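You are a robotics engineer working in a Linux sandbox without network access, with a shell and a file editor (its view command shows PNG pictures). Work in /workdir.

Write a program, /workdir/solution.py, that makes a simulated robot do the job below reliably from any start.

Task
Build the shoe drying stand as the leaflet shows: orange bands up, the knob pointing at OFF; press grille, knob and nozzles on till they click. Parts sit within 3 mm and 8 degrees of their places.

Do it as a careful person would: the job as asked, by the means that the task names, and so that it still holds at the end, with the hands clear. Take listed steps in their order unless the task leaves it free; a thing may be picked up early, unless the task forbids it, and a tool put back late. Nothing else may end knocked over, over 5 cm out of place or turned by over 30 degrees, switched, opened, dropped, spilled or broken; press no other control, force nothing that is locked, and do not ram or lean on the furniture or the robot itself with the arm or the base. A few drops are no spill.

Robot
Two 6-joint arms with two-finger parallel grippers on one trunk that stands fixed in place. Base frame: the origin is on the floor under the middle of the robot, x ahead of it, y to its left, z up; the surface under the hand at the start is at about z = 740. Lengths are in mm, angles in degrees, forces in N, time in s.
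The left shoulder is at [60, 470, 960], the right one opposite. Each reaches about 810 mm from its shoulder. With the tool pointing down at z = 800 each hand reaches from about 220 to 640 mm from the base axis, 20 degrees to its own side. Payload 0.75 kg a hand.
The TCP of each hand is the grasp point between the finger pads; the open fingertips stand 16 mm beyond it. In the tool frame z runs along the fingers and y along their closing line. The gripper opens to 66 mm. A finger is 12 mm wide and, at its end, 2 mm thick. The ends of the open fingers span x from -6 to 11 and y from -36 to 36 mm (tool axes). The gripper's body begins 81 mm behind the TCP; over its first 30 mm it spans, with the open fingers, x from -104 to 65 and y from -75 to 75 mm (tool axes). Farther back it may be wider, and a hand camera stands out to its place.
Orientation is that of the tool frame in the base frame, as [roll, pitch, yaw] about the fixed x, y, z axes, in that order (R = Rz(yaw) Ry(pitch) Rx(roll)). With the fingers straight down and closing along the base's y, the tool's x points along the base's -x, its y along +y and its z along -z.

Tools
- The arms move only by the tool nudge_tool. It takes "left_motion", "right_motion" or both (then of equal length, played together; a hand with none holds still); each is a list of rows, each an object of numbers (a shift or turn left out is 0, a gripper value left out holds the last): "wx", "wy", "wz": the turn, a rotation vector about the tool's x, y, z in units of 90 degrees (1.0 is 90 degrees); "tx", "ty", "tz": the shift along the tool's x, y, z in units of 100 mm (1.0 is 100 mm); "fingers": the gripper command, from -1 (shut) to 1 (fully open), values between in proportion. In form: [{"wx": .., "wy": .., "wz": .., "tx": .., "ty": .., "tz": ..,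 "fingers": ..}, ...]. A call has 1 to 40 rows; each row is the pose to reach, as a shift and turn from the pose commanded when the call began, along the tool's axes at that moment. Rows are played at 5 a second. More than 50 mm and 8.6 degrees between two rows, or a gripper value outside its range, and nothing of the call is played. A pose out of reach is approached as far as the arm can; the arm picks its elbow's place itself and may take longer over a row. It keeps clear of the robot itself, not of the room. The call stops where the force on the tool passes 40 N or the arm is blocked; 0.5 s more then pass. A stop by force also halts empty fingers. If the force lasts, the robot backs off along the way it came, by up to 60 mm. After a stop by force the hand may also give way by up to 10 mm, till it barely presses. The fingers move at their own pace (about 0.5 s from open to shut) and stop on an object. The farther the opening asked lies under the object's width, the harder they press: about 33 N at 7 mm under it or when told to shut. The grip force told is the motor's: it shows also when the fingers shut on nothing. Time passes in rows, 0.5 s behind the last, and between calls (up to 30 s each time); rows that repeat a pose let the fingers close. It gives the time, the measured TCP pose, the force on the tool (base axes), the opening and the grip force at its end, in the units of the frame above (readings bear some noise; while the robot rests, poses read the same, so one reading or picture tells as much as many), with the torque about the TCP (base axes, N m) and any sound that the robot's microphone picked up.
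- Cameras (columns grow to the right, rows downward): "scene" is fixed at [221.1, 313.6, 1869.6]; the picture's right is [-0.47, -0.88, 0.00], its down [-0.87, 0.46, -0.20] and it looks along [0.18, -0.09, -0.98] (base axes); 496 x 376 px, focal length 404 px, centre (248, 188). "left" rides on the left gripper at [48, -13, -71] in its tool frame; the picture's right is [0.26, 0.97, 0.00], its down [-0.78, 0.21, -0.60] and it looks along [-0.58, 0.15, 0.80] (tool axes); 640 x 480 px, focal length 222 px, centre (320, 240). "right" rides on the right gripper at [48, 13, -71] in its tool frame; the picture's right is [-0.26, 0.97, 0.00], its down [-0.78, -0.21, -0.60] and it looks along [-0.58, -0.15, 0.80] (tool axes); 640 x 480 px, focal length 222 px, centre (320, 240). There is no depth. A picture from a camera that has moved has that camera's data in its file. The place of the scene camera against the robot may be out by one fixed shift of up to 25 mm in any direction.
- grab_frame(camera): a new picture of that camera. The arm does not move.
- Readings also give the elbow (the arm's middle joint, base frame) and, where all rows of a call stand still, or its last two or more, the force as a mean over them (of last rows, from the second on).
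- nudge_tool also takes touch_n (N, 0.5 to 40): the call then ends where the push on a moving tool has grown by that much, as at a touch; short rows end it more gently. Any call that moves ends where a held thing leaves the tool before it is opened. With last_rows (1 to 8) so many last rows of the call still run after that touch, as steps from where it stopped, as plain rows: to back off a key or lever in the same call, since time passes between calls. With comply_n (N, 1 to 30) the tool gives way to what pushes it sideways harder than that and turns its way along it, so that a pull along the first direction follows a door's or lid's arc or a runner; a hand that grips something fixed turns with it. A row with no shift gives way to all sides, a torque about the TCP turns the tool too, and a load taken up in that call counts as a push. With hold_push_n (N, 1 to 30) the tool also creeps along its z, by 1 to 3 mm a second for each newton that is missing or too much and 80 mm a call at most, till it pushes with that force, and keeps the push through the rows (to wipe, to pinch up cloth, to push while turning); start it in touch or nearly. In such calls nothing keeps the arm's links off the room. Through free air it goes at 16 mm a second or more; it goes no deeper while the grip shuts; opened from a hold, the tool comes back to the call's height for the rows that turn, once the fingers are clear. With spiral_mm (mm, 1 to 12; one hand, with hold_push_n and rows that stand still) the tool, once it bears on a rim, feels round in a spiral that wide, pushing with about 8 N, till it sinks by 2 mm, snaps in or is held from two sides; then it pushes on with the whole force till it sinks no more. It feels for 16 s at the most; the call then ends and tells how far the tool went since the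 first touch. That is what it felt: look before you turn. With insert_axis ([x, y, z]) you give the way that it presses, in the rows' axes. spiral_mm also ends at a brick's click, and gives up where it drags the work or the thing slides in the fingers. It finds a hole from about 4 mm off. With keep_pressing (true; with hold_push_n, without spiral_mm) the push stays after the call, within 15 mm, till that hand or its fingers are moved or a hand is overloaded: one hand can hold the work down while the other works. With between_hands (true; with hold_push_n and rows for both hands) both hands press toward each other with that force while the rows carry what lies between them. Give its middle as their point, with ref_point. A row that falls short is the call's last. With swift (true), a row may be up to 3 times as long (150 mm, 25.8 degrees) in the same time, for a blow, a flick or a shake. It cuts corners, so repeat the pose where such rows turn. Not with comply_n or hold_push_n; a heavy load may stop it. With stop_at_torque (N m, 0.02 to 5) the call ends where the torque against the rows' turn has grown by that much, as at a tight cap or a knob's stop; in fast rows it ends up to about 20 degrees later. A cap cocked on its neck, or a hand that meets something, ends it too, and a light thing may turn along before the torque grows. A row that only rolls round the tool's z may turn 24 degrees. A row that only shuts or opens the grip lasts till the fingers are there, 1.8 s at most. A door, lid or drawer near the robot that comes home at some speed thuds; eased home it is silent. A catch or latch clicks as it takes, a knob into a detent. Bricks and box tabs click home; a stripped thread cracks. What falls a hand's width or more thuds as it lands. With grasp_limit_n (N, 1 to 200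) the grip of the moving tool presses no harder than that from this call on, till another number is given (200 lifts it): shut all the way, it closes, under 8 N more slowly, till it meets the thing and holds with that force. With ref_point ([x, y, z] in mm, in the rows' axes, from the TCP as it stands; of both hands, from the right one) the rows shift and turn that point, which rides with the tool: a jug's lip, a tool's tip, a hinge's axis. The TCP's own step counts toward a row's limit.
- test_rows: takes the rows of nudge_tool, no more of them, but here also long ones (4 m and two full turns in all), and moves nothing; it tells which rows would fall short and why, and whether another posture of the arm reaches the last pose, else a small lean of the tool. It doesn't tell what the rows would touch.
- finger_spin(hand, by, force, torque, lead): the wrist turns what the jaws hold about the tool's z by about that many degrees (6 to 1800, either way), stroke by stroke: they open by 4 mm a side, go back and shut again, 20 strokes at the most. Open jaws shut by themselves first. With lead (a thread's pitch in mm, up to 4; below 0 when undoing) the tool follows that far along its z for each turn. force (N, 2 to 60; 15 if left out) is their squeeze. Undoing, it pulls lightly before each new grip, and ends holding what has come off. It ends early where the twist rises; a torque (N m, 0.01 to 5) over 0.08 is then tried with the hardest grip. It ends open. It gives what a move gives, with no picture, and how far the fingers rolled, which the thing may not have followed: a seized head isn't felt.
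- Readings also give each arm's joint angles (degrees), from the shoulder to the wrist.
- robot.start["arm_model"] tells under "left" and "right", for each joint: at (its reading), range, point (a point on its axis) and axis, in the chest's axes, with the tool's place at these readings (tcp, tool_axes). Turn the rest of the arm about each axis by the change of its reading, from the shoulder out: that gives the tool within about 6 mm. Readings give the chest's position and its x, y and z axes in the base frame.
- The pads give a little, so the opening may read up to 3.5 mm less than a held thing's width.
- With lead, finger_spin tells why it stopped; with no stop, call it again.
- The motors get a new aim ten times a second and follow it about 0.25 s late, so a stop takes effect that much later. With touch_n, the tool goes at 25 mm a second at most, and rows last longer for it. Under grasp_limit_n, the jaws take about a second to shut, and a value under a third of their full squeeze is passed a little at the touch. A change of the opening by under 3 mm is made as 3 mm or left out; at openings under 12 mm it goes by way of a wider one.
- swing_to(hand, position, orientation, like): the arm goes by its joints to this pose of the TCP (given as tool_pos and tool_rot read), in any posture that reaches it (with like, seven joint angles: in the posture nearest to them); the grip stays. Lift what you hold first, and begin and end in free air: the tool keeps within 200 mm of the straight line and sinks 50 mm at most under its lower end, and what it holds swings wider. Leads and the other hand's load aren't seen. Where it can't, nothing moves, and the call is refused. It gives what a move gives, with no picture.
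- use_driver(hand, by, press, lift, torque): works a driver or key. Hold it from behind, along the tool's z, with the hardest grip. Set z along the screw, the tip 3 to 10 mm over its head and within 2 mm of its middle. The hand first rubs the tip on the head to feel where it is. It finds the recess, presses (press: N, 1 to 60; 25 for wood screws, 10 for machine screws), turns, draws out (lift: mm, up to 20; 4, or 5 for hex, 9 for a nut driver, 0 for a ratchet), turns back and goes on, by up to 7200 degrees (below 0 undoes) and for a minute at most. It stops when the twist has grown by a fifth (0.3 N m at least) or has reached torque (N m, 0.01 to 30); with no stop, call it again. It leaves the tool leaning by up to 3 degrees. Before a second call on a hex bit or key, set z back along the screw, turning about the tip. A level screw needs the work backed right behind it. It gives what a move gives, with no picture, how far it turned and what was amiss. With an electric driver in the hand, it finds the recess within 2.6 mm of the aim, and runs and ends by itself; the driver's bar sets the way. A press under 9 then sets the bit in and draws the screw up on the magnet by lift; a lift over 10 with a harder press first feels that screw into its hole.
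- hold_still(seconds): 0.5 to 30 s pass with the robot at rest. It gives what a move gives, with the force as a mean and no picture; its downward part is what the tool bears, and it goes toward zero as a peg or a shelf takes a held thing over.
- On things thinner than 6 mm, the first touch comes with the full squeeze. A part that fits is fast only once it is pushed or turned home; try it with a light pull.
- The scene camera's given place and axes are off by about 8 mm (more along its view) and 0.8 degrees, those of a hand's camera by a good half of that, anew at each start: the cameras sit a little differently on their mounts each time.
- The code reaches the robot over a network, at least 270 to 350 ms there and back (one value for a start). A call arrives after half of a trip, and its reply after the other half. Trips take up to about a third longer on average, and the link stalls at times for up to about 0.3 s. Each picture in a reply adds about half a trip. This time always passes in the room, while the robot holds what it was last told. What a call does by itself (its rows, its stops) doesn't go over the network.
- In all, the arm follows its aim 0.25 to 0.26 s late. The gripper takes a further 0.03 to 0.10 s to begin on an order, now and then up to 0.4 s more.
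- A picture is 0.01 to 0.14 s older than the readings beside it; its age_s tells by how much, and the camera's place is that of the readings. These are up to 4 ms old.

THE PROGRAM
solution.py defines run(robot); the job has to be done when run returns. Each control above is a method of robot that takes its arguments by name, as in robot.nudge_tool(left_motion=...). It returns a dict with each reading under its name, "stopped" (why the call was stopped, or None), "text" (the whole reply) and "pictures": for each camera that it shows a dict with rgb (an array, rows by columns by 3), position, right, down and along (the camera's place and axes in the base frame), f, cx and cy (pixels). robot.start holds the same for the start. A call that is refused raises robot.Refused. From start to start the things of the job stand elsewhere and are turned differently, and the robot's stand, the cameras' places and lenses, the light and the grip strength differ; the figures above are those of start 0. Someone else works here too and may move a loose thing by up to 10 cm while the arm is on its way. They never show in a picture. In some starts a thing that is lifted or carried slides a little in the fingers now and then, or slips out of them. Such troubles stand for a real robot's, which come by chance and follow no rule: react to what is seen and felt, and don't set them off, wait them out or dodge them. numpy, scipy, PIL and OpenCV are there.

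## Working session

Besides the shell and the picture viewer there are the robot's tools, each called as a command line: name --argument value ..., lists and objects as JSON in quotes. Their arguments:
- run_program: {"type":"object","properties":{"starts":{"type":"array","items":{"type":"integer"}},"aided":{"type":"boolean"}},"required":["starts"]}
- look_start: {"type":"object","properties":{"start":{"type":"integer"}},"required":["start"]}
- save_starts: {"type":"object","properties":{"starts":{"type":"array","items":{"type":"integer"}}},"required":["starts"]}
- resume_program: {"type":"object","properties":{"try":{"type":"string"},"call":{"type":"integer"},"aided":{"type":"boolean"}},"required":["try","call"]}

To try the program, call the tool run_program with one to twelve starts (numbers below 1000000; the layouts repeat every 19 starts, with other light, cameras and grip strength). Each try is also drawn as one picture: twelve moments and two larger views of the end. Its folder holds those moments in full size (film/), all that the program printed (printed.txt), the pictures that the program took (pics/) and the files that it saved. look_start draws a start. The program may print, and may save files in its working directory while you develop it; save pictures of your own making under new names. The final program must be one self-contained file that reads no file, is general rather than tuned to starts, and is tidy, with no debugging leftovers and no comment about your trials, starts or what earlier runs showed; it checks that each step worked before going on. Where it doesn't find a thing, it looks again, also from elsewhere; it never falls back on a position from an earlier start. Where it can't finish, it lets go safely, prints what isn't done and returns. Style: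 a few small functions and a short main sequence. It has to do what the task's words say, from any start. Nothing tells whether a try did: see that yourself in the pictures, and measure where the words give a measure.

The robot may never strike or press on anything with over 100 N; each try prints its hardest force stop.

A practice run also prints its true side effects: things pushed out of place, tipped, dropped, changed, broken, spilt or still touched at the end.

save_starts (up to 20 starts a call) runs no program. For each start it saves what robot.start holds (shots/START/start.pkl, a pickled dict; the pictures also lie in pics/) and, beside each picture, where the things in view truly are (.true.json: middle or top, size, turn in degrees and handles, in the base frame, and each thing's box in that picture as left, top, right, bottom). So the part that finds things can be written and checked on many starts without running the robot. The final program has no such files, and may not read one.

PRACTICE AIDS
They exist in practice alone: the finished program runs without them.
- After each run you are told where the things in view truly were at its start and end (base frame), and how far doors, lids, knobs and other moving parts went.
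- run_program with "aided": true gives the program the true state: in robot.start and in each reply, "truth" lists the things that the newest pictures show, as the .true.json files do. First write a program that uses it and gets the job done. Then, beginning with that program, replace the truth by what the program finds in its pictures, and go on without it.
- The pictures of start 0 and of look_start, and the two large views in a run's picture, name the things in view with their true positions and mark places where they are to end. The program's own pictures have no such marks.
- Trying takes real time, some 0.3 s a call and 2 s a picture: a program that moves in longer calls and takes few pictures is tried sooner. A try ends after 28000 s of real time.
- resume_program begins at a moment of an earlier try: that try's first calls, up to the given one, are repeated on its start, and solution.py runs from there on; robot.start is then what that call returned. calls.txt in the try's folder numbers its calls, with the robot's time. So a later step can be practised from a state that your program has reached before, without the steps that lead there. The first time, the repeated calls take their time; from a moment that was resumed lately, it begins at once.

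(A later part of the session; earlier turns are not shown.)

View /tmp/a.png

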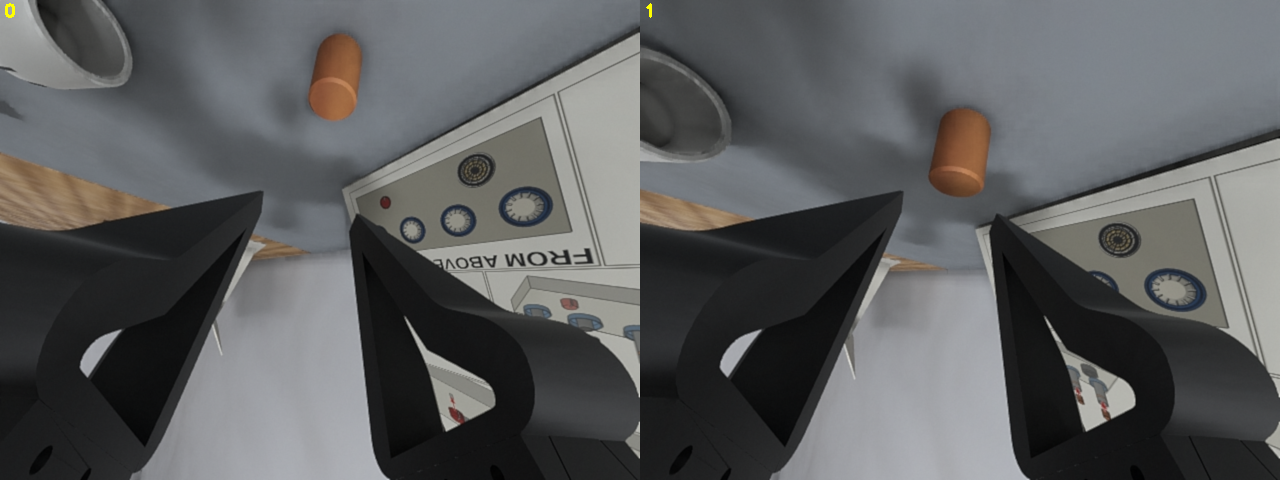

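```bash
cd /workdir && ls && wc -l src/*.py && cat src/e_reach.py
```

```text
__pycache__
ba.py
ba2.py
ba3.py
build.py
cal0.pkl
cal15.pkl
dev
ed1.py
ed10.py
ed2.py
ed3.py
ed4.py
ed5.py
ed6.py
ed7.py
ed8.py
ed9.py
fr.py
fv.py
geom.pkl
gripview.py
keep_016.py
keep_020.py
keep_022.py
kin.py
km.py
km2.py
lib.py
mem_replay.py
mk.sh
mkfinal.py
mkworld.py
o1.txt
o2.txt
ortho.py
ov.py
pics
rep.py
rep2.py
replay_final.py
runs
shots
solution.py
src
src_013
src_016
src_020
src_021
src_022
src_023
src_024
src_025
src_026
src_027
src_027b
src_030
src_031
src_pre021
start0
sub.py
survey_test.py
t1.py
t10.py
t11.py
t12.py
t13.py
t14.py
t15.py
t16.py
t17.py
t18.py
t19.py
t2.py
t20.py
t21.py
t22.py
t23.py
t24.py
t25.py
t26.py
t27.py
t28.py
t29.py
t3.py
t30.py
t31.py
t32.py
t33.py
t34.py
t35.py
t36.py
t37.py
t38.py
t39.py
t4.py
t40.py
t41.py
t42.py
t43.py
t44.py
t45.py
t46.py
t47.py
t48.py
t49.py
t5.py
t50.py
t51.py
t52.py
t53.py
t54.py
t55.py
t56.py
t57.py
t58.py
t59.py
t6.py
t60.py
t61.py
t62.py
t63.py
t64.py
t65.py
t66.py
t67.py
t68.py
t7.py
t70.py
t71.py
t72.py
t73.py
t74.py
t75.py
t76.py
t77.py
t8.py
t9.py
t_align.py
tidy1.py
tools.py
truecal.pkl
v
worlds
  170 src/a_arm.py
  128 src/b_things.py
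  211 src/c_views.py
  211 src/d_find.py
   99 src/e_reach.py
  138 src/f_hand.py
  136 src/g_plan.py
  146 src/h_bench.py
  421 src/i_work.py
 1660 total

# ---------------------------------------------------------------- reach and clearance

HAND_BOXES = (((-22, 22), (-75, 75), (-95, -72)), ((43, 57), (-23, 23), (-88, -71)), ((50, 65), (-23, 23), (-95, -82)),
              ((-38, 15), (-20, 20), (-135, -95)), ((-112, -62), (-22, 22), (-135, -95)))
BODY = Thing(ROBOT, pose(UP * TABLE))


@lru_cache
def hand_points(gap):
    """Points all over the hand in the tool frame, and the radius of a ball round each."""
    sections = np.array([[np.interp(z, [row[4] for row in FINGER[::-1]], column[::-1]) for column in zip(*FINGER)]
                         for z in (16, 10, 3, -6, -16, -27, -38, -50, -62)])
    points = [(x, side * (gap / 2 + y), z) for x0, x1, y0, y1, z in sections
              for x in (x0, (x0 + x1) / 2, x1) for y in (y0, y1) for side in (-1, 1)]
    for box in HAND_BOXES:
        points += product(*(np.linspace(low, high, 2 + (high - low) // 24) for low, high in box))
    return np.array(points + [(0, 0, -150), (0, 0, -180), (0, 0, -215)]), np.r_[np.zeros(len(points)), 38, 38, 42]


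def clearance(points, radii, things):
    """For each set of balls, its distance from the things and the robot, up to 40 mm. The table may be nearer."""
    room = np.minimum(3 * (points[..., 2] - TABLE - radii) + 5, 40)
    radii = np.broadcast_to(radii, room.shape)
    for thing in (BODY, *things):
        if thing is BODY:
            near = points[..., 0] < 260
        else:
            near = ((points - thing.middle) ** 2).sum(-1) < (thing.kind.size + radii + 30) ** 2
        if near.any():
            room[near] = np.minimum(room[near], thing.distance(points[near]) - radii[near])
    return room.min(-1)


def hand_clearance(tools, gap, things, load=None):
    """The clearance of the hand at each pose; load holds the points of a carried part in the tool frame."""
    points, radii = hand_points(round(gap))
    if load is not None:
        points, radii = np.r_[points, load], np.r_[radii, np.zeros(len(load))]
    return clearance(points @ tools[:, :3, :3].transpose(0, 2, 1) + tools[:, None, :3, 3], radii, things)


def strain(joints):
    """A cost of postures that grows toward the joints' limits and singular points, and is infinite there."""
    heading, lift, elbow, roll, bend, twist = np.moveaxis(joints, -1, 0)
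    margins = np.array([(elbow - 24) / 35, (160 - elbow) / 25, (lift + 60) / 25, (69.8 - lift) / 14,
                        (110 - abs(heading)) / 20, (130 - abs(roll)) / 60, (bend - 7) / 30, (122 - bend) / 15,
                        (168 - abs(twist)) / 40])
    return np.where((margins > 0).all(0), 3 * (np.maximum(1 - margins, 0) ** 2).sum(0), np.inf)


def raised(model, tool, height):
    """The tool lifted to the height, and drawn toward the shoulder as far as the reach asks for."""
    inward = (model.shoulder[:3, 3] - tool[:3, 3]) * (1, 1, 0)
    lift = UP * max(0, height - tool[2, 3])
    tools = np.array([shifted(tool, lift + inward * share) for share in np.arange(0, 0.5, 0.02)])
    return tools[np.isfinite(strain(model.joints_for(tools))).argmax()]


def drawn_back(tools, distance):
    """The tool, or each of them, drawn upward off a part, square to the fingers' closing line."""
    ways, drawn = UP - tools[..., :3, 1] * tools[..., 2, 1, None], tools.copy()
    drawn[..., :3, 3] += ways * distance / np.linalg.norm(ways, axis=-1, keepdims=True)
    return drawn


def between(start, end, shift=10, turn=10):
    """Poses along the straight way from start to end, no farther apart than the shift and the turn."""
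    step = np.r_[turn_of(end @ inverse(start)), end[:3, 3] - start[:3, 3]]
    count = 2 + int(max(np.linalg.norm(step[:3]) / turn, np.linalg.norm(step[3:]) / shift))
    return np.array([nudged(start, step * share) for share in np.linspace(0, 1, count)])


def straight(model, start, end):
    return model.joints_for(between(start, end))


def route(model, start, end, gap, things, load=None):
    """Joint angles along the lowest clear way: straight up, across and straight down."""
    best = -np.inf, None
    for height in range(int(max(start[2, 3], end[2, 3])), 1200, 25):
        rise = straight(model, start, raised(model, start, height))
        fall = straight(model, raised(model, end, height), end)
        if np.isnan(np.r_[rise, fall]).any():
            continue
        path = np.r_[rise, np.linspace(rise[-1], fall[0], 3 + int(abs(fall[0] - rise[-1]).max() / 2))[1:-1], fall]
        frames = np.array([model.frames(joints) for joints in path])
        tools, forearms = frames[:, -1], np.linspace(frames[:, 2, :3, 3], frames[:, 4, :3, 3], 7, axis=1)
        room = np.minimum(hand_clearance(tools, gap, things, load), clearance(forearms, 40, things))
        needed = np.full(len(path), 22)
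        for i in (0, -1):  # near its ends, the way need not be much clearer than they are
            away = np.linalg.norm((tools - tools[i])[:, :2] * (60, 60, 60, 1), axis=(1, 2))
            needed = np.minimum(needed, room[i] - 3 + 0.3 * away)
        best = max(best, ((room - needed).min(), path), key=lambda pair: pair[0])
        if best[0] >= 0:
            break
    if best[0] < -12:
        raise Trouble("no clear way")
    return best[1]
```

```bash
cd /workdir && cat src/a_arm.py && cat src/g_plan.py
```

```text
"""Builds the shoe drying stand.

The arms first look the table over and calibrate themselves on what they see. Then each part is
picked, measured in the hand, led onto its seat, pressed home and checked in a new picture.
Lengths are in mm; poses are 4 x 4 matrices in the robot's base frame.
"""
import math
from contextlib import suppress
from copy import copy
from functools import cached_property, lru_cache, partial
from itertools import product
from typing import NamedTuple
from weakref import WeakSet

import cv2
import numpy as np
from scipy import ndimage
from scipy.optimize import linear_sum_assignment
from scipy.spatial import ConvexHull
from scipy.spatial.transform import Rotation

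TABLE = 740.0
UP = np.array([0.0, 0.0, 1.0])


class Trouble(Exception):
    """A step did not work out."""


SETBACKS = Trouble, ValueError, cv2.error  # the last two come from pictures or poses that the geometry cannot digest


# ---------------------------------------------------------------- poses

def pose(place=(0, 0, 0), turn=(0, 0, 0)):
    """The pose at a place, turned by a rotation vector in degrees."""
    matrix = np.eye(4)
    matrix[:3, :3] = cv2.Rodrigues(np.radians(np.array(turn, float)))[0]
    matrix[:3, 3] = place
    return matrix


def spin(degrees):
    return pose(turn=(0, 0, degrees))


def inverse(matrix):
    return np.linalg.inv(matrix)


def carry(matrix, points):
    return points @ matrix[:3, :3].T + matrix[:3, 3]


def turn_of(matrix):
    return Rotation.from_matrix(matrix[:3, :3]).as_rotvec(degrees=True)


def shifted(matrix, shift):
    return pose(shift) @ matrix


def nudged(matrix, step):
    """The pose turned about its own origin by step[:3] and shifted by step[3:], in base axes."""
    return pose(matrix[:3, 3] + step[3:], step[:3]) @ shifted(matrix, -matrix[:3, 3])


def twists(axes, origin):
    """The motions of turns about the axes through origin (per degree) and of shifts along them."""
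    turns = np.radians(np.c_[axes.T, np.cross(origin, axes.T)])
    return np.r_[turns, np.c_[np.zeros((3, 3)), axes.T]]


def angle(first, second):
    return math.degrees(math.atan2(np.linalg.norm(np.cross(first, second)), first @ second))


def pointing(heading, lean, roll=0):
    """A tool that points down, but for a lean toward the heading."""
    return spin(heading) @ pose(turn=(0, 180 - lean, 0)) @ spin(roll)


# ---------------------------------------------------------------- arm model

JOINT_AXES = np.eye(3)[[2, 1, 1, 0, 1, 0]]
LINKS = np.array([[0, 0, 0], [60, 0, 300], [0, 0, 0], [300, 0, 0], [0, 0, 0], [200, 0, 0]], float)
UPPER_ARM, FOREARM, HAND = math.hypot(60, 300), 300.0, 200.0
ELBOW_ZERO = np.array([0, 0, -90, 0, 0, 0])
FLANGE = pose(turn=(0, 90, 0))


def chain(shoulder, joints):
    """The frame of each joint, and last the tool's pose."""
    frames = [shoulder]
    for axis, link, degrees in zip(JOINT_AXES, LINKS, joints + ELBOW_ZERO):
        frames.append(frames[-1] @ pose(turn=axis * degrees) @ pose(link))
    return frames[:-1] + [frames[-1] @ FLANGE]


def solve_joints(shoulder, tools):
    """The joint angles that put the tool at each pose with the elbow up; nan where it is out of reach."""
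    local = inverse(shoulder) @ tools
    x, y, z = np.moveaxis(local[..., :3, 3] - HAND * local[..., :3, 2], -1, 0)
    span = np.sqrt(x * x + y * y + z * z)
    rise, heading = np.arcsin(z / span), np.arctan2(y, x)
    longest = UPPER_ARM + FOREARM
    span = np.where((span > 100) & (span < longest + 5), np.minimum(span, longest - 0.01), np.nan)
    upper = rise + np.arccos((UPPER_ARM ** 2 + span ** 2 - FOREARM ** 2) / (2 * UPPER_ARM * span))
    fore = np.arccos((FOREARM ** 2 + span ** 2 - UPPER_ARM ** 2) / (2 * FOREARM * span)) - rise
    along = np.stack([np.cos(heading) * np.cos(fore), np.sin(heading) * np.cos(fore), -np.sin(fore)], -1)
    across = np.stack([-np.sin(heading), np.cos(heading), 0 * heading], -1)
    wrist = np.stack([along, across, np.cross(along, across)], -2) @ local[..., :3, :3] @ FLANGE[:3, :3].T
    lift = np.pi / 2 - upper - math.atan2(60, 300)
    return np.degrees(np.stack([heading, lift, fore + np.pi / 2 - lift, np.arctan2(wrist[..., 1, 0], -wrist[..., 2, 0]),
                                np.arccos(np.clip(wrist[..., 0, 0], -1, 1)),
                                np.arctan2(wrist[..., 0, 1], wrist[..., 0, 2])], -1))


def tool_reading(reply, side):
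    turn = Rotation.from_euler("xyz", reply[side + "_tool_rot"], degrees=True)
    return pose(reply[side + "_tool_pos"], turn.as_rotvec(degrees=True))


def camera_reading(picture):
    axes = np.array([picture["right"], picture["down"], picture["along"]], float).T
    return pose(picture["position"], Rotation.from_matrix(axes).as_rotvec(degrees=True))


class ArmModel:
    """Where an arm truly is. Its errors, in its joints, its mount and its camera, are fitted to the pictures."""
    spread = np.array([1, 1, 1, 4, 4, 4, 0.4, 0.4, 0.1, 5, 5, 1, 0.4, 0.4, 0.4, 5, 5, 5])

    def __init__(self, start, side):
        self.shoulder = pose(np.add(start["chest position"], start["arm_model"][side]["point"][1]))
        self.bracket = inverse(tool_reading(start, side)) @ camera_reading(start["pictures"][side])
        self.ranges = (np.delete(start["arm_model"][side]["range"], 2, axis=0) + (0.2, -0.2)).T
        self.error, self.views = np.zeros(len(self.spread)), WeakSet()

    def correct(self, step):
        self.error = self.error + step
        for view in self.views:
            view.refresh()

    @property
    def mount(self):
        return nudged(self.shoulder, self.error[6:12])

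    @property
    def lens(self):
        """The camera's true pose in the tool frame."""
        return nudged(self.bracket, self.error[12:])

    def frames(self, joints):
        return chain(self.mount, joints + self.error[:6])

    def joints_for(self, tools):
        """The joint readings at which the tool truly has these poses."""
        return solve_joints(self.mount, tools) - self.error[:6]

    def frames_at(self, reading):
        return self.frames(solve_joints(self.shoulder, reading @ inverse(self.bracket)))

    def camera(self, reading):
        return self.frames_at(reading)[-1] @ self.lens

    def motions(self, reading):
        *frames, tool = self.frames_at(reading)
        axes = np.array([frame[:3, :3] @ axis for frame, axis in zip(frames, JOINT_AXES)])
        joints = np.radians(np.c_[axes, np.cross([frame[:3, 3] for frame in frames], axes)])
        return np.r_[joints, twists(np.eye(3), self.mount[:3, 3]), twists(tool[:3, :3], (tool @ self.lens)[:3, 3])]

# ---------------------------------------------------------------- planning a move

LEANS, ROLLS, TURNS = (0, 12, 21, *range(27, 51, 3), 51, 57, *range(63, 145, 9), 160, 180), (0, 180), range(0, 360, 10)
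# Where the pads take a part: how high on it, how far the fingertips reach past that point, and at what cost.
HOLDS = {FILTER: ((14, 6, 0), (16, 4, 1), (16.5, 2, 4)), GRILLE: ((15, 9, 0), (19, 5, 1), (21, 2, 4), (9, 5, 4)),
         KNOB: ((12, 7, 0), (15, 4, 1), (16, 2, 4), (7, 5, 4)), CUP: ((13.5, 8, 0), (14, 4, 1), (9, 2, 4)),
         CEDAR: ((24, 6, 0), (26, 4, 1), (15, 6, 2)),
         SHORT_TUBE: ((62, 15, 0), (78, 7, 1)), LONG_TUBE: ((100, 15, 0), (122, 7, 1)),
         NOZZLE: ((23, 13, 0), (30, 5, 1), (12, 5, 1.5), (24, 2, 3))}
HOVER = 70


@lru_cache
def grasps(kind):
    """Tool poses in the part's frame, by hold, lean, roll and turn about the part's axis."""
    ways = np.array([[[pointing(turn, lean, roll) for turn in TURNS] for roll in ROLLS] for lean in LEANS])
    return np.array([shifted(ways, UP * height) @ pose((-1.5, 0, depth - 16)) for height, depth, _ in HOLDS[kind]])


def opening(kind):
    return min(OPEN, 2 * kind.radius + 16)


def tool_costs(arms, tools, gap, things):
    """The cost of working at each tool pose, for each arm; without things, their nearness is left out."""
    low, high = (np.array([strain(arm.model.joints_for(drawn_back(tools, lift))) for arm in arms])
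                 for lift in (0, HOVER))
    costs = np.maximum(low, 0.7 * high) + 1.5 * (1 + tools[:, 2, 2]) + 15 * tools[:, 2, 1] ** 2
    if things is not None:
        usable = np.isfinite(costs).any(0)
        room = hand_clearance(tools[usable], gap, things)
        nearness = 6 * np.maximum(1 - room / 14, 0) ** 2 + 3 * np.maximum(3 - room, 0)
        costs[:, usable] += np.where(room > -3, nearness, np.inf)
    return costs


def hold_costs(arms, kind, where, things=None, firmness=1.0):
    """The cost of each grasp of a part at this pose, for each arm; those like one that has failed cost more."""
    tools = where @ grasps(kind)
    usable = (tools[..., 2, 2] < 0.05) & (abs(tools[..., 2, 1]) < 0.7)
    costs = np.full((len(arms), *usable.shape), np.inf)
    costs[:, usable] = tool_costs(arms, tools[usable], opening(kind), things)
    for side, arm in enumerate(arms):
        for tool in arm.failures:
            costs[side] += 3 * np.exp(-(((tools - tool) * (1.6, 1.6, 1.6, 0.02)) ** 2).sum((-1, -2)))
    return costs + firmness * np.array(HOLDS[kind])[:, 2, None, None, None]


def best_turn(arm, where, things, turns=range(-180, 180, 10)):
    """The pose for the held part, turned about the upright as far as the way that it sits in the hand asks for."""
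    kind = arm.held.kind
    middle = where @ pose(kind.middle)
    poses = np.array([nudged(middle, np.r_[0, 0, turn, 0, 0, 0]) @ pose(-kind.middle) for turn in turns])
    costs = tool_costs([arm], poses @ inverse(arm.grip), opening(kind), things)[0] + np.minimum(0.1 * np.abs(turns), 3)
    note("best turn", turns[costs.argmin()], costs.min())
    if np.isinf(costs.min()):
        raise Trouble(f"the {kind.name} is held badly")
    return poses[costs.argmin()]


def best_carry(picks, drops, keyed):
    """The cheapest pair of grasps that hold the part alike, if keyed in their turn too: its cost and both indices."""
    costs = picks + (drops if keyed else drops.min(-1, keepdims=True))
    pick = np.unravel_index(costs.argmin(), costs.shape)
    return costs[pick], pick, pick if keyed else (*pick[:-1], drops[pick[:-1]].argmin())


class Move(NamedTuple):
    arm: Arm
    part: Thing
    grasp: np.ndarray
    goal: np.ndarray
    final: bool
    cost: float


def plan(arms, part, seat, things, spots, direct=True):
    """The next move of a part: onto its seat if one arm may and can do that well, else to a spot from where one can."""
    kind, keyed = part.kind, part.kind is KNOB and not part.tumbled
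    picks, seats = hold_costs(arms, kind, part.pose, things), hold_costs(arms, kind, seat, things, 2.5)
    options = [(*best_carry(picks, seats + (0 if direct and not part.tumbled else np.inf), keyed), seat)]

    def by_way_of(where, obstacles):
        stops = hold_costs(arms, kind, where, obstacles)
        cost, pick, drop = best_carry(picks, stops, keyed)
        return cost + best_carry(stops, seats, keyed)[0] + 1.5 + 12 * Thing(kind, where).tumbled, pick, drop, where

    if options[0][0] > picks.min() + seats.min() + 2:
        shoulders = [arms[costs.reshape(2, -1).min(1).argmin()].model.shoulder[:3, 3] for costs in (picks, seats)]
        room = np.min([thing.distance(spots + 20 * UP) for thing in things], axis=0) - kind.size
        merit = np.minimum(room, 60) - np.maximum(np.linalg.norm(spots[:, None] - shoulders, axis=2).max(1), 520) / 2
        ways = ["lying"] if kind is NOZZLE else ["upright", "lying"] if part.tumbled else ["upright"]
        stops = [pose(spots[i], (0, 0, yaw)) @ resting(kind, way) for i in np.argsort(-merit + 1000 * (room < 12))[:14]
                 if room[i] >= 12 for way in ways for yaw in (range(0, 360, 30) if way == "lying" or keyed else [0])]
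        for hope, *_, where in sorted((by_way_of(where, None) for where in stops), key=lambda option: option[0])[:40]:
            if hope > min(option[0] for option in options) - 0.4:
                break
            options.append(by_way_of(where, things))
    cost, pick, drop, where = min(options, key=lambda option: option[0])
    grasp = grasps(kind)[pick[1:]]
    return Move(arms[pick[0]], part, grasp, where @ grasps(kind)[drop[1:]] @ inverse(grasp), where is seat, cost)


def blockers(arms, part, fixed, others):
    """The other parts that lie in the way of the part's best grasp, if no grasp among them is nearly as good."""
    bare = hold_costs(arms, part.kind, part.pose, fixed)
    if hold_costs(arms, part.kind, part.pose, fixed + others).min() <= bare.min() + 6:
        return []
    points, radii = hand_points(round(opening(part.kind)))
    points = carry(part.pose @ grasps(part.kind)[np.unravel_index(bare.argmin(), bare.shape)[1:]], points)
    return [other for other in others if (other.distance(points) - radii).min() < 10]


def touching(stand, things):
    return [thing for thing in things if stand.distance(carry(thing.pose, thing.kind.corners)).min() < 15]


def better_stand(arms, stand, home, leaflet, parts):
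    """The base at a place close to its home where it does not shut a part in; None if it may stay."""
    def trouble(place, part):
        return min(hold_costs(arms, part.kind, part.pose, [place, leaflet]).min(), 30)

    def total(place):
        troubles = sum(trouble(place, part) for part in hard)
        return troubles + 2 * len(touching(place, parts)) + math.dist(place.middle, home) / 20

    costs = {part: trouble(stand, part) for part in parts}
    if max(costs.values()) < 13:
        return None
    hard = [part for part in parts if costs[part] > 5]
    shifts = [(x, y, 0) for x, y in product(range(-39, 40, 13), repeat=2) if math.hypot(x, y) < 42]
    places = [Thing(STAND, shifted(stand.pose, home - stand.middle + shift)) for shift in shifts]
    best = min((place for place in places if not touching(place, [leaflet])), key=total, default=stand)
    note("better stand", best.middle - stand.middle, total(best), total(stand))
    return best if total(best) < total(stand) - 6 else None
```

```bash
cd /workdir && cat src/f_hand.py src/h_bench.py
```

```text
# ---------------------------------------------------------------- moving an arm

OPEN = 66
STIFFNESS = np.array([1.2, 5.9, 5.0, 1.0, 1.3, 0.3])  # N m for a degree
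REST = {"left": shifted(pointing(35, 0), (320, 660, 1060)), "right": shifted(pointing(0, 0), (330, -470, 1060))}


def numbers(values):
    return [float(value) for value in values]


def row_for(step, **more):
    """The row of nudge_tool for a step in the tool frame."""
    return dict(zip(("wx", "wy", "wz", "tx", "ty", "tz"), numbers([*turn_of(step) / 90, *step[:3, 3] / 100])), **more)


def gripper_value(gap):
    return float(np.clip(gap / 33 - 1, -1, 1))


class Arm:
    """One arm. Its soft joints are commanded ahead of their goals by their sag and their friction."""

    def __init__(self, robot, side):
        self.robot, self.side, self.model = robot, side, ArmModel(robot.start, side)
        self.reply, self.command, self.slack = robot.start, None, np.zeros(6)
        self.held, self.grip, self.snaps, self.stopped, self.failures = None, None, 0, False, []

    @property
    def joints(self):
        return solve_joints(self.model.shoulder, tool_reading(self.reply, self.side))

    @property
    def tool(self):
        return self.model.frames(self.joints)[-1]

    @property
    def gap(self):
        return self.reply[self.side + "_finger_gap"]

    def pinches(self, kind):
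        return abs(self.gap + 2.2 - 2 * kind.radius) < 3.5

    def call(self, control, **arguments):
        try:
            reply = control(**arguments)
        except self.robot.Refused as refusal:
            raise Trouble(f"the robot refused: {refusal}")
        heard = str(reply.get("heard"))
        self.snaps += heard.count("snap") - heard.count("pop")  # a catch snaps shut and pops open
        return reply

    def look(self):
        return View(self.call(self.robot.grab_frame, camera=self.side)["pictures"][self.side], self.model, self.gap)

    def nudge(self, rows):
        self.reply = self.call(self.robot.nudge_tool, **{self.side + "_motion": rows})
        if why := self.reply["stopped"] or "out of reach" in self.reply["text"] and "out of reach":
            self.command, self.stopped = tool_reading(self.reply, self.side), True
            raise Trouble(f"the {self.side} arm was stopped: {why}")

    def swing(self, tool):
        """Goes by the joints to a pose as the readings give it, so that the command is known; for free air only."""
        turn = Rotation.from_matrix(tool[:3, :3]).as_euler("xyz", degrees=True)
        self.reply = self.call(self.robot.swing_to, hand=self.side, position=numbers(tool[:3, 3]),
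                               orientation=numbers(turn))
        self.command, self.slack, self.stopped = tool, np.zeros(6), False

    def servo(self, joints):
        """The sag and the friction of each joint in this posture, in degrees."""
        shoulder = self.model.shoulder
        _, _, elbow, _, wrist, _, tool = (frame[:3, 3] - shoulder[:3, 3] for frame in chain(shoulder, joints))
        outward = spin(joints[0])[:3, 0]
        load = (0.96 * elbow + 0.9 * wrist + 0.5 * tool) @ outward * 0.0098
        sag = np.array([0, 0.18 - 0.15 * load, -0.44, 0, -0.04, 0])
        return sag, np.array([0.15, 0.58 + 0.03 * load, 0.42, 0.26, 0.22, 0.24])

    def play(self, aims, **more):
        """Commands these joint angles, one row each."""
        ends = [self.command, *(chain(self.model.shoulder, joints)[-1] for joints in np.clip(aims, *self.model.ranges))]
        tools = [tool for leg in zip(ends, ends[1:]) for tool in between(*leg, 48, 8.3)[1:]]
        for first in range(0, len(tools), 40):
            self.nudge([row_for(inverse(self.command) @ tool, **more) for tool in tools[first:first + 40]])
            self.command = tools[first:first + 40][-1]

    def follow(self, path, speed=1.0, **more):
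        """Moves along a path of joint angles, easing in and out."""
        tools = np.array([chain(self.model.shoulder, joints)[-1] for joints in path])
        lengths = [max(math.dist(a[:3, 3], b[:3, 3]) / 32, np.linalg.norm(turn_of(inverse(a) @ b)) / 6.5) / speed + 1e-6
                   for a, b in zip(tools, tools[1:])]
        ends = np.r_[0, np.cumsum(np.maximum(lengths, abs(np.diff(path, axis=0)).max(1) / 9))]
        steps = [0.5]
        while sum(steps) < ends[-1]:
            count = len(steps) + 1
            steps = [min(1, 0.3 * (i + 1), 0.2 * (count - i)) for i in range(count)]
        marks = np.r_[0, np.cumsum(steps)] * ends[-1] / sum(steps)
        goals, aims = np.array([np.interp(marks, ends, column) for column in path.T]).T, []
        for before, goal in zip(goals, goals[1:]):
            sag, friction = self.servo(goal)
            self.slack = np.clip(self.slack + np.clip((goal - before) / 0.08, -1.2, 1.2), -1, 1)
            aims.append(goal + sag + self.slack * friction)
        self.play(aims, **more)

    def glide(self, *tools, speed=0.5, **more):
        """Moves straight from pose to pose."""
        path = np.concatenate([straight(self.model, *leg) for leg in zip((self.tool, *tools), tools)])
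        if np.isnan(path).any():
            raise Trouble("out of reach")
        self.follow(path, speed, **more)

    def home_in(self, tool, tolerance, tries):
        """Corrects what the joints fell short or ran over."""
        goal = self.model.joints_for(tool)
        for _ in range(tries):
            if math.dist(tool[:3, 3], self.tool[:3, 3]) < tolerance:
                break
            short = goal - self.joints
            short *= abs(short) > (0.04, 0.06, 0.08, 0.25, 0.2, 0.5)
            slack = np.where(short, np.sign(short), self.slack)
            friction = 0.85 * (slack - self.slack) * self.servo(goal)[1]
            aim = solve_joints(self.model.shoulder, self.command) + short + friction
            self.slack = slack
            self.play([aim, aim])

    def press(self, force):
        """Pushes straight down with this force and lets up again."""
        joints, (sag, friction) = self.joints, self.servo(self.joints)
        *frames, tool = self.model.frames(joints)
        levers = np.array([np.cross(tool[:3, 3] - frame[:3, 3], frame[:3, :3] @ axis)[2] / 1000
                           for frame, axis in zip(frames, JOINT_AXES)])
        push = force * levers / STIFFNESS + friction * np.clip(levers / 0.1, -1, 1)
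        self.play([joints + sag + share * push for share in (0.3, 0.5, 0.7, 0.85, 1, 1, 1, 1)])
        self.play([self.joints + sag + share * push for share in (0.6, 0.3, 0)])
        self.slack = np.zeros(6)

    def set_fingers(self, gap):
        self.nudge([{"fingers": gripper_value(gap)}])

# ---------------------------------------------------------------- the table

class Seat(NamedTuple):
    """A part's place on the base: the height of its foot where it first meets the rim, and when it is home."""
    kind: Kind
    place: tuple
    mouth: float
    home: float


TUBES, TUBE_FOOT = (SHORT_TUBE, SHORT_TUBE, LONG_TUBE, LONG_TUBE), DECK + 4
TUBE_TOPS = [(place, TUBE_FOOT + kind.height) for place, kind in zip(SPIGOTS, TUBES)]
SEATS = [Seat(FILTER, WELL, 54, DECK), Seat(GRILLE, WELL, 54, DECK), Seat(KNOB, SHAFT, 58, DECK + 1),
         *(Seat(CUP, place, SPIGOT_TOP, DECK) for place in SPIGOTS),
         *(Seat(kind, place, SPIGOT_TOP, TUBE_FOOT) for place, kind in zip(SPIGOTS, TUBES)),
         *(Seat(CEDAR, place, top, top - 15.3) for place, top in TUBE_TOPS),
         *(Seat(NOZZLE, place, top, top - 17.5) for place, top in TUBE_TOPS)]
OFF = -90  # the way from the shaft to the word OFF, in the base's own frame
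PLAINEST_FIRST = (CUP, LONG_TUBE, FILTER, KNOB, CEDAR, NOZZLE, SHORT_TUBE, GRILLE)
# Where each hand looks from: x, y, z, heading, lean and roll.
OUTLOOKS = {"left": ((310, 640, 980, 30, 0, 40), (330, 700, 990, 20, 0, 0), (470, 750, 980, -30, 20, 140),
                     (520, 640, 980, 10, 15, -75), (400, 480, 970, 0, -10, 60), (490, 380, 980, -30, 25, -110),
                     (540, 400, 980, -10, 10, -140), (300, 330, 990, -60, 15, -20), (440, 230, 950, 10, 20, 10),
                     (380, 60, 990, -50, 0, -50), (480, 300, 950, -70, 20, 30), (540, 130, 970, -35, 30, 140)),
            "right": ((300, -290, 990, 20, 0, 0), (330, -230, 980, -40, 25, -140), (520, -230, 980, 25, 15, 70),
                      (400, -90, 970, 45, -10, -70), (530, -70, 980, 40, 25, -140), (490, -20, 950, 20, 30, -30),
                      (440, 80, 970, 55, 35, 10), (290, 30, 990, 65, 15, 70), (380, 20, 970, 80, 20, 150),
                      (450, -150, 950, 70, 20, 30))}


class Table:
    """What is known of the things on the table."""

    def __init__(self, views):
        self.stand = calibrate(views)
        self.leaflet, self.loose, self.seated = find_leaflet(views, self.stand), [], {}
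        self.blanks, self.stale = [], False  # where a close look found nothing; whether all must be looked over again
        self.search_all(views)
        x, y, _ = np.transpose([thing.middle for thing in self.things(self.leaflet)])
        edge = find_edge(views, x.min() + 20)
        self.spots = grid((edge + 60, x.max()), (y.min() + 20, y.max() - 20), 30, 0).reshape(-1, 3)  # to put parts down
        self.stand_home = self.stand.middle

    def things(self, *but):
        return [thing for thing in (self.stand, self.leaflet, *self.loose, *self.seated.values()) if thing not in but]

    def parts(self, kind):
        return [part for part in self.loose if part.kind is kind]

    def open_seats(self, kind):
        return [seat for seat in SEATS if seat.kind is kind and seat not in self.seated]

    def missing(self, kind):
        return len(self.open_seats(kind)) - len(self.parts(kind))

    def seat_pose(self, seat, lift=0):
        return self.stand.pose @ pose((*seat.place, seat.home + lift), (0, 0, OFF))

    def off_seat(self, part, seat):
        """How far a part is from sitting home: aside and up in mm, and turned in degrees."""
        local = inverse(self.seat_pose(seat)) @ part.pose
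        x, y, z = carry(local, part.kind.middle) - part.kind.middle
        return math.hypot(x, y), z, np.linalg.norm(turn_of(local)) if part.kind is KNOB else angle(local[:3, 2], UP)

    def at_seat(self, seat):
        """The loose part, if any, that is on the seat or on the base right beside it."""
        return next((part for part in self.parts(seat.kind) if self.off_seat(part, seat)[0] < 40), None)

    def on_seat(self, part, seat):
        aside, up, turn = self.off_seat(part, seat)
        return aside < 5 and up < seat.mouth - seat.home - 3 and turn < 15

    def doubt(self, part):
        """Far from the base, or where a close look found nothing, a candidate is less likely to be real."""
        far = max(math.dist(part.middle, self.stand.middle) - 520, 0)
        return far / 500 + 0.2 * sum(math.dist(part.middle, place) < 25 for place in self.blanks)

    def search(self, views, kind, ways, floors):
        if self.missing(kind):
            known = self.things()
            found = [(score - 0.05 * (way != ways[0]), part) for way in ways for floor in floors
                     for score, part in candidates(views, kind, way, known, floor)]
            self.loose += choose_best(found, self.missing(kind), known, self.doubt)
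            note("search", kind.name, np.array(sorted((s for s, _ in found), reverse=True)[:7]), self.missing(kind))

    def search_all(self, views):
        """Searches for the missing parts, resting as they are laid out."""
        for kind in PLAINEST_FIRST:
            self.search(views, kind, ["lying" if kind is NOZZLE else "upright"], [0])

    def find_on_seat(self, views, seat):
        """Counts a part as there if the views show it on this seat, whether it is home or not."""
        parts = [Thing(seat.kind, self.seat_pose(seat, lift)) for lift in np.arange(0, seat.mouth - seat.home + 3, 4)]
        for part in parts:
            part.put(part.pose, (2, 2, 5, 2, 2, 2))
        scores = [fit_closely(views, part, (4, 3, 2), self.things()) - 0.02 * i for i, part in enumerate(parts)]
        note("on seat", np.array(scores), np.array(self.off_seat(parts[np.argmax(scores)], seat)))
        if max(scores) > (0.47 if seat.kind is GRILLE else 0.25):  # the bare well looks much like the grille
            self.loose.append(parts[np.argmax(scores)])

    def find_crooked(self, views, seat):
        """Counts a part as there if the views show it tilted on the rim of this seat."""
        kind, rim = seat.kind, self.seat_pose(seat, seat.mouth - seat.home)
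        guesses = [rim @ pose(kind.middle + UP * lift, tilt * spin(way)[:3, 0]) @ pose(-kind.middle)
                   for lift in (-6, 2, 10) for tilt in (14, 28, 45) for way in range(0, 360, 40)]
        score, part = settle(views, kind, guesses, self.things(), (10, 10, 10, 5, 5, 5), 10)
        note("crooked", score, np.array(self.off_seat(part, seat)))
        if score > 0.5:
            self.loose.append(part)

    def refit_stand(self, views, seat, reaches=(8, 6, 4, 2)):
        """Fits the base, with all that sits on it, to the views; what is at the seat counts threefold."""
        parts = [part for part in (self.stand, *self.seated.values()) if part.kind is not NOZZLE]
        patches = [(carry(inverse(self.stand.pose) @ part.pose, points), colour)
                   for part in parts for points, colour in part.kind.patches]
        patches += 2 * [patch for patch in patches if math.dist(patch[0].mean(0)[:2], seat.place) < 10]
        whole = Thing(Kind("stand", patches, [BOX]), self.stand.pose)
        spread = np.multiply((0, 0, 0.7, 2, 2, 0), (reaches[0] / 8) ** 2)
        whole.put(whole.pose, spread, self.stand.pose @ pose((*seat.place, 0)))
        fit(views, [whole], reaches, self.things())
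        self.stand.put(whole.pose)
        for seat, part in self.seated.items():
            part.put(self.seat_pose(seat))
        note("stand", whole.error[2:5], support(views, whole, self.things()))

    def take_stock(self, views, seat):
        """Finds the base again, keeps the loose parts that are still where they were, and searches for the others."""
        found = max(find_stand(views), key=lambda stand: stand.pose[:3, 0] @ self.stand.pose[:3, 0])
        note("base again", support(views, found), support(views, self.stand), (found.pose - self.stand.pose)[:2, 3])
        if support(views, found) > support(views, self.stand) + 0.1:
            self.stand.put(found.pose)
        self.refit_stand(views, seat, (15, 10, 6, 4, 2))
        self.stale = False
        self.loose = [part for part in self.loose
                      if support(nearest(views, part.middle, 5), part, self.things()) > FOUND - 0.1]
        near = nearest(views, self.seat_pose(seat)[:3, 3], 6)
        if self.missing(seat.kind) and not self.at_seat(seat):
            self.find_on_seat(near, seat)
        for kind in PLAINEST_FIRST:
            self.search(views, kind, ["upright", "lying", "upside down"], [0, DECK])
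        if self.missing(seat.kind) and not self.at_seat(seat):
            self.find_crooked(near, seat)
        for part in self.loose:
            if part.kind in HOLLOW:
                tell_ends(nearest(views, part.middle, 6), part, self.things(part))
```

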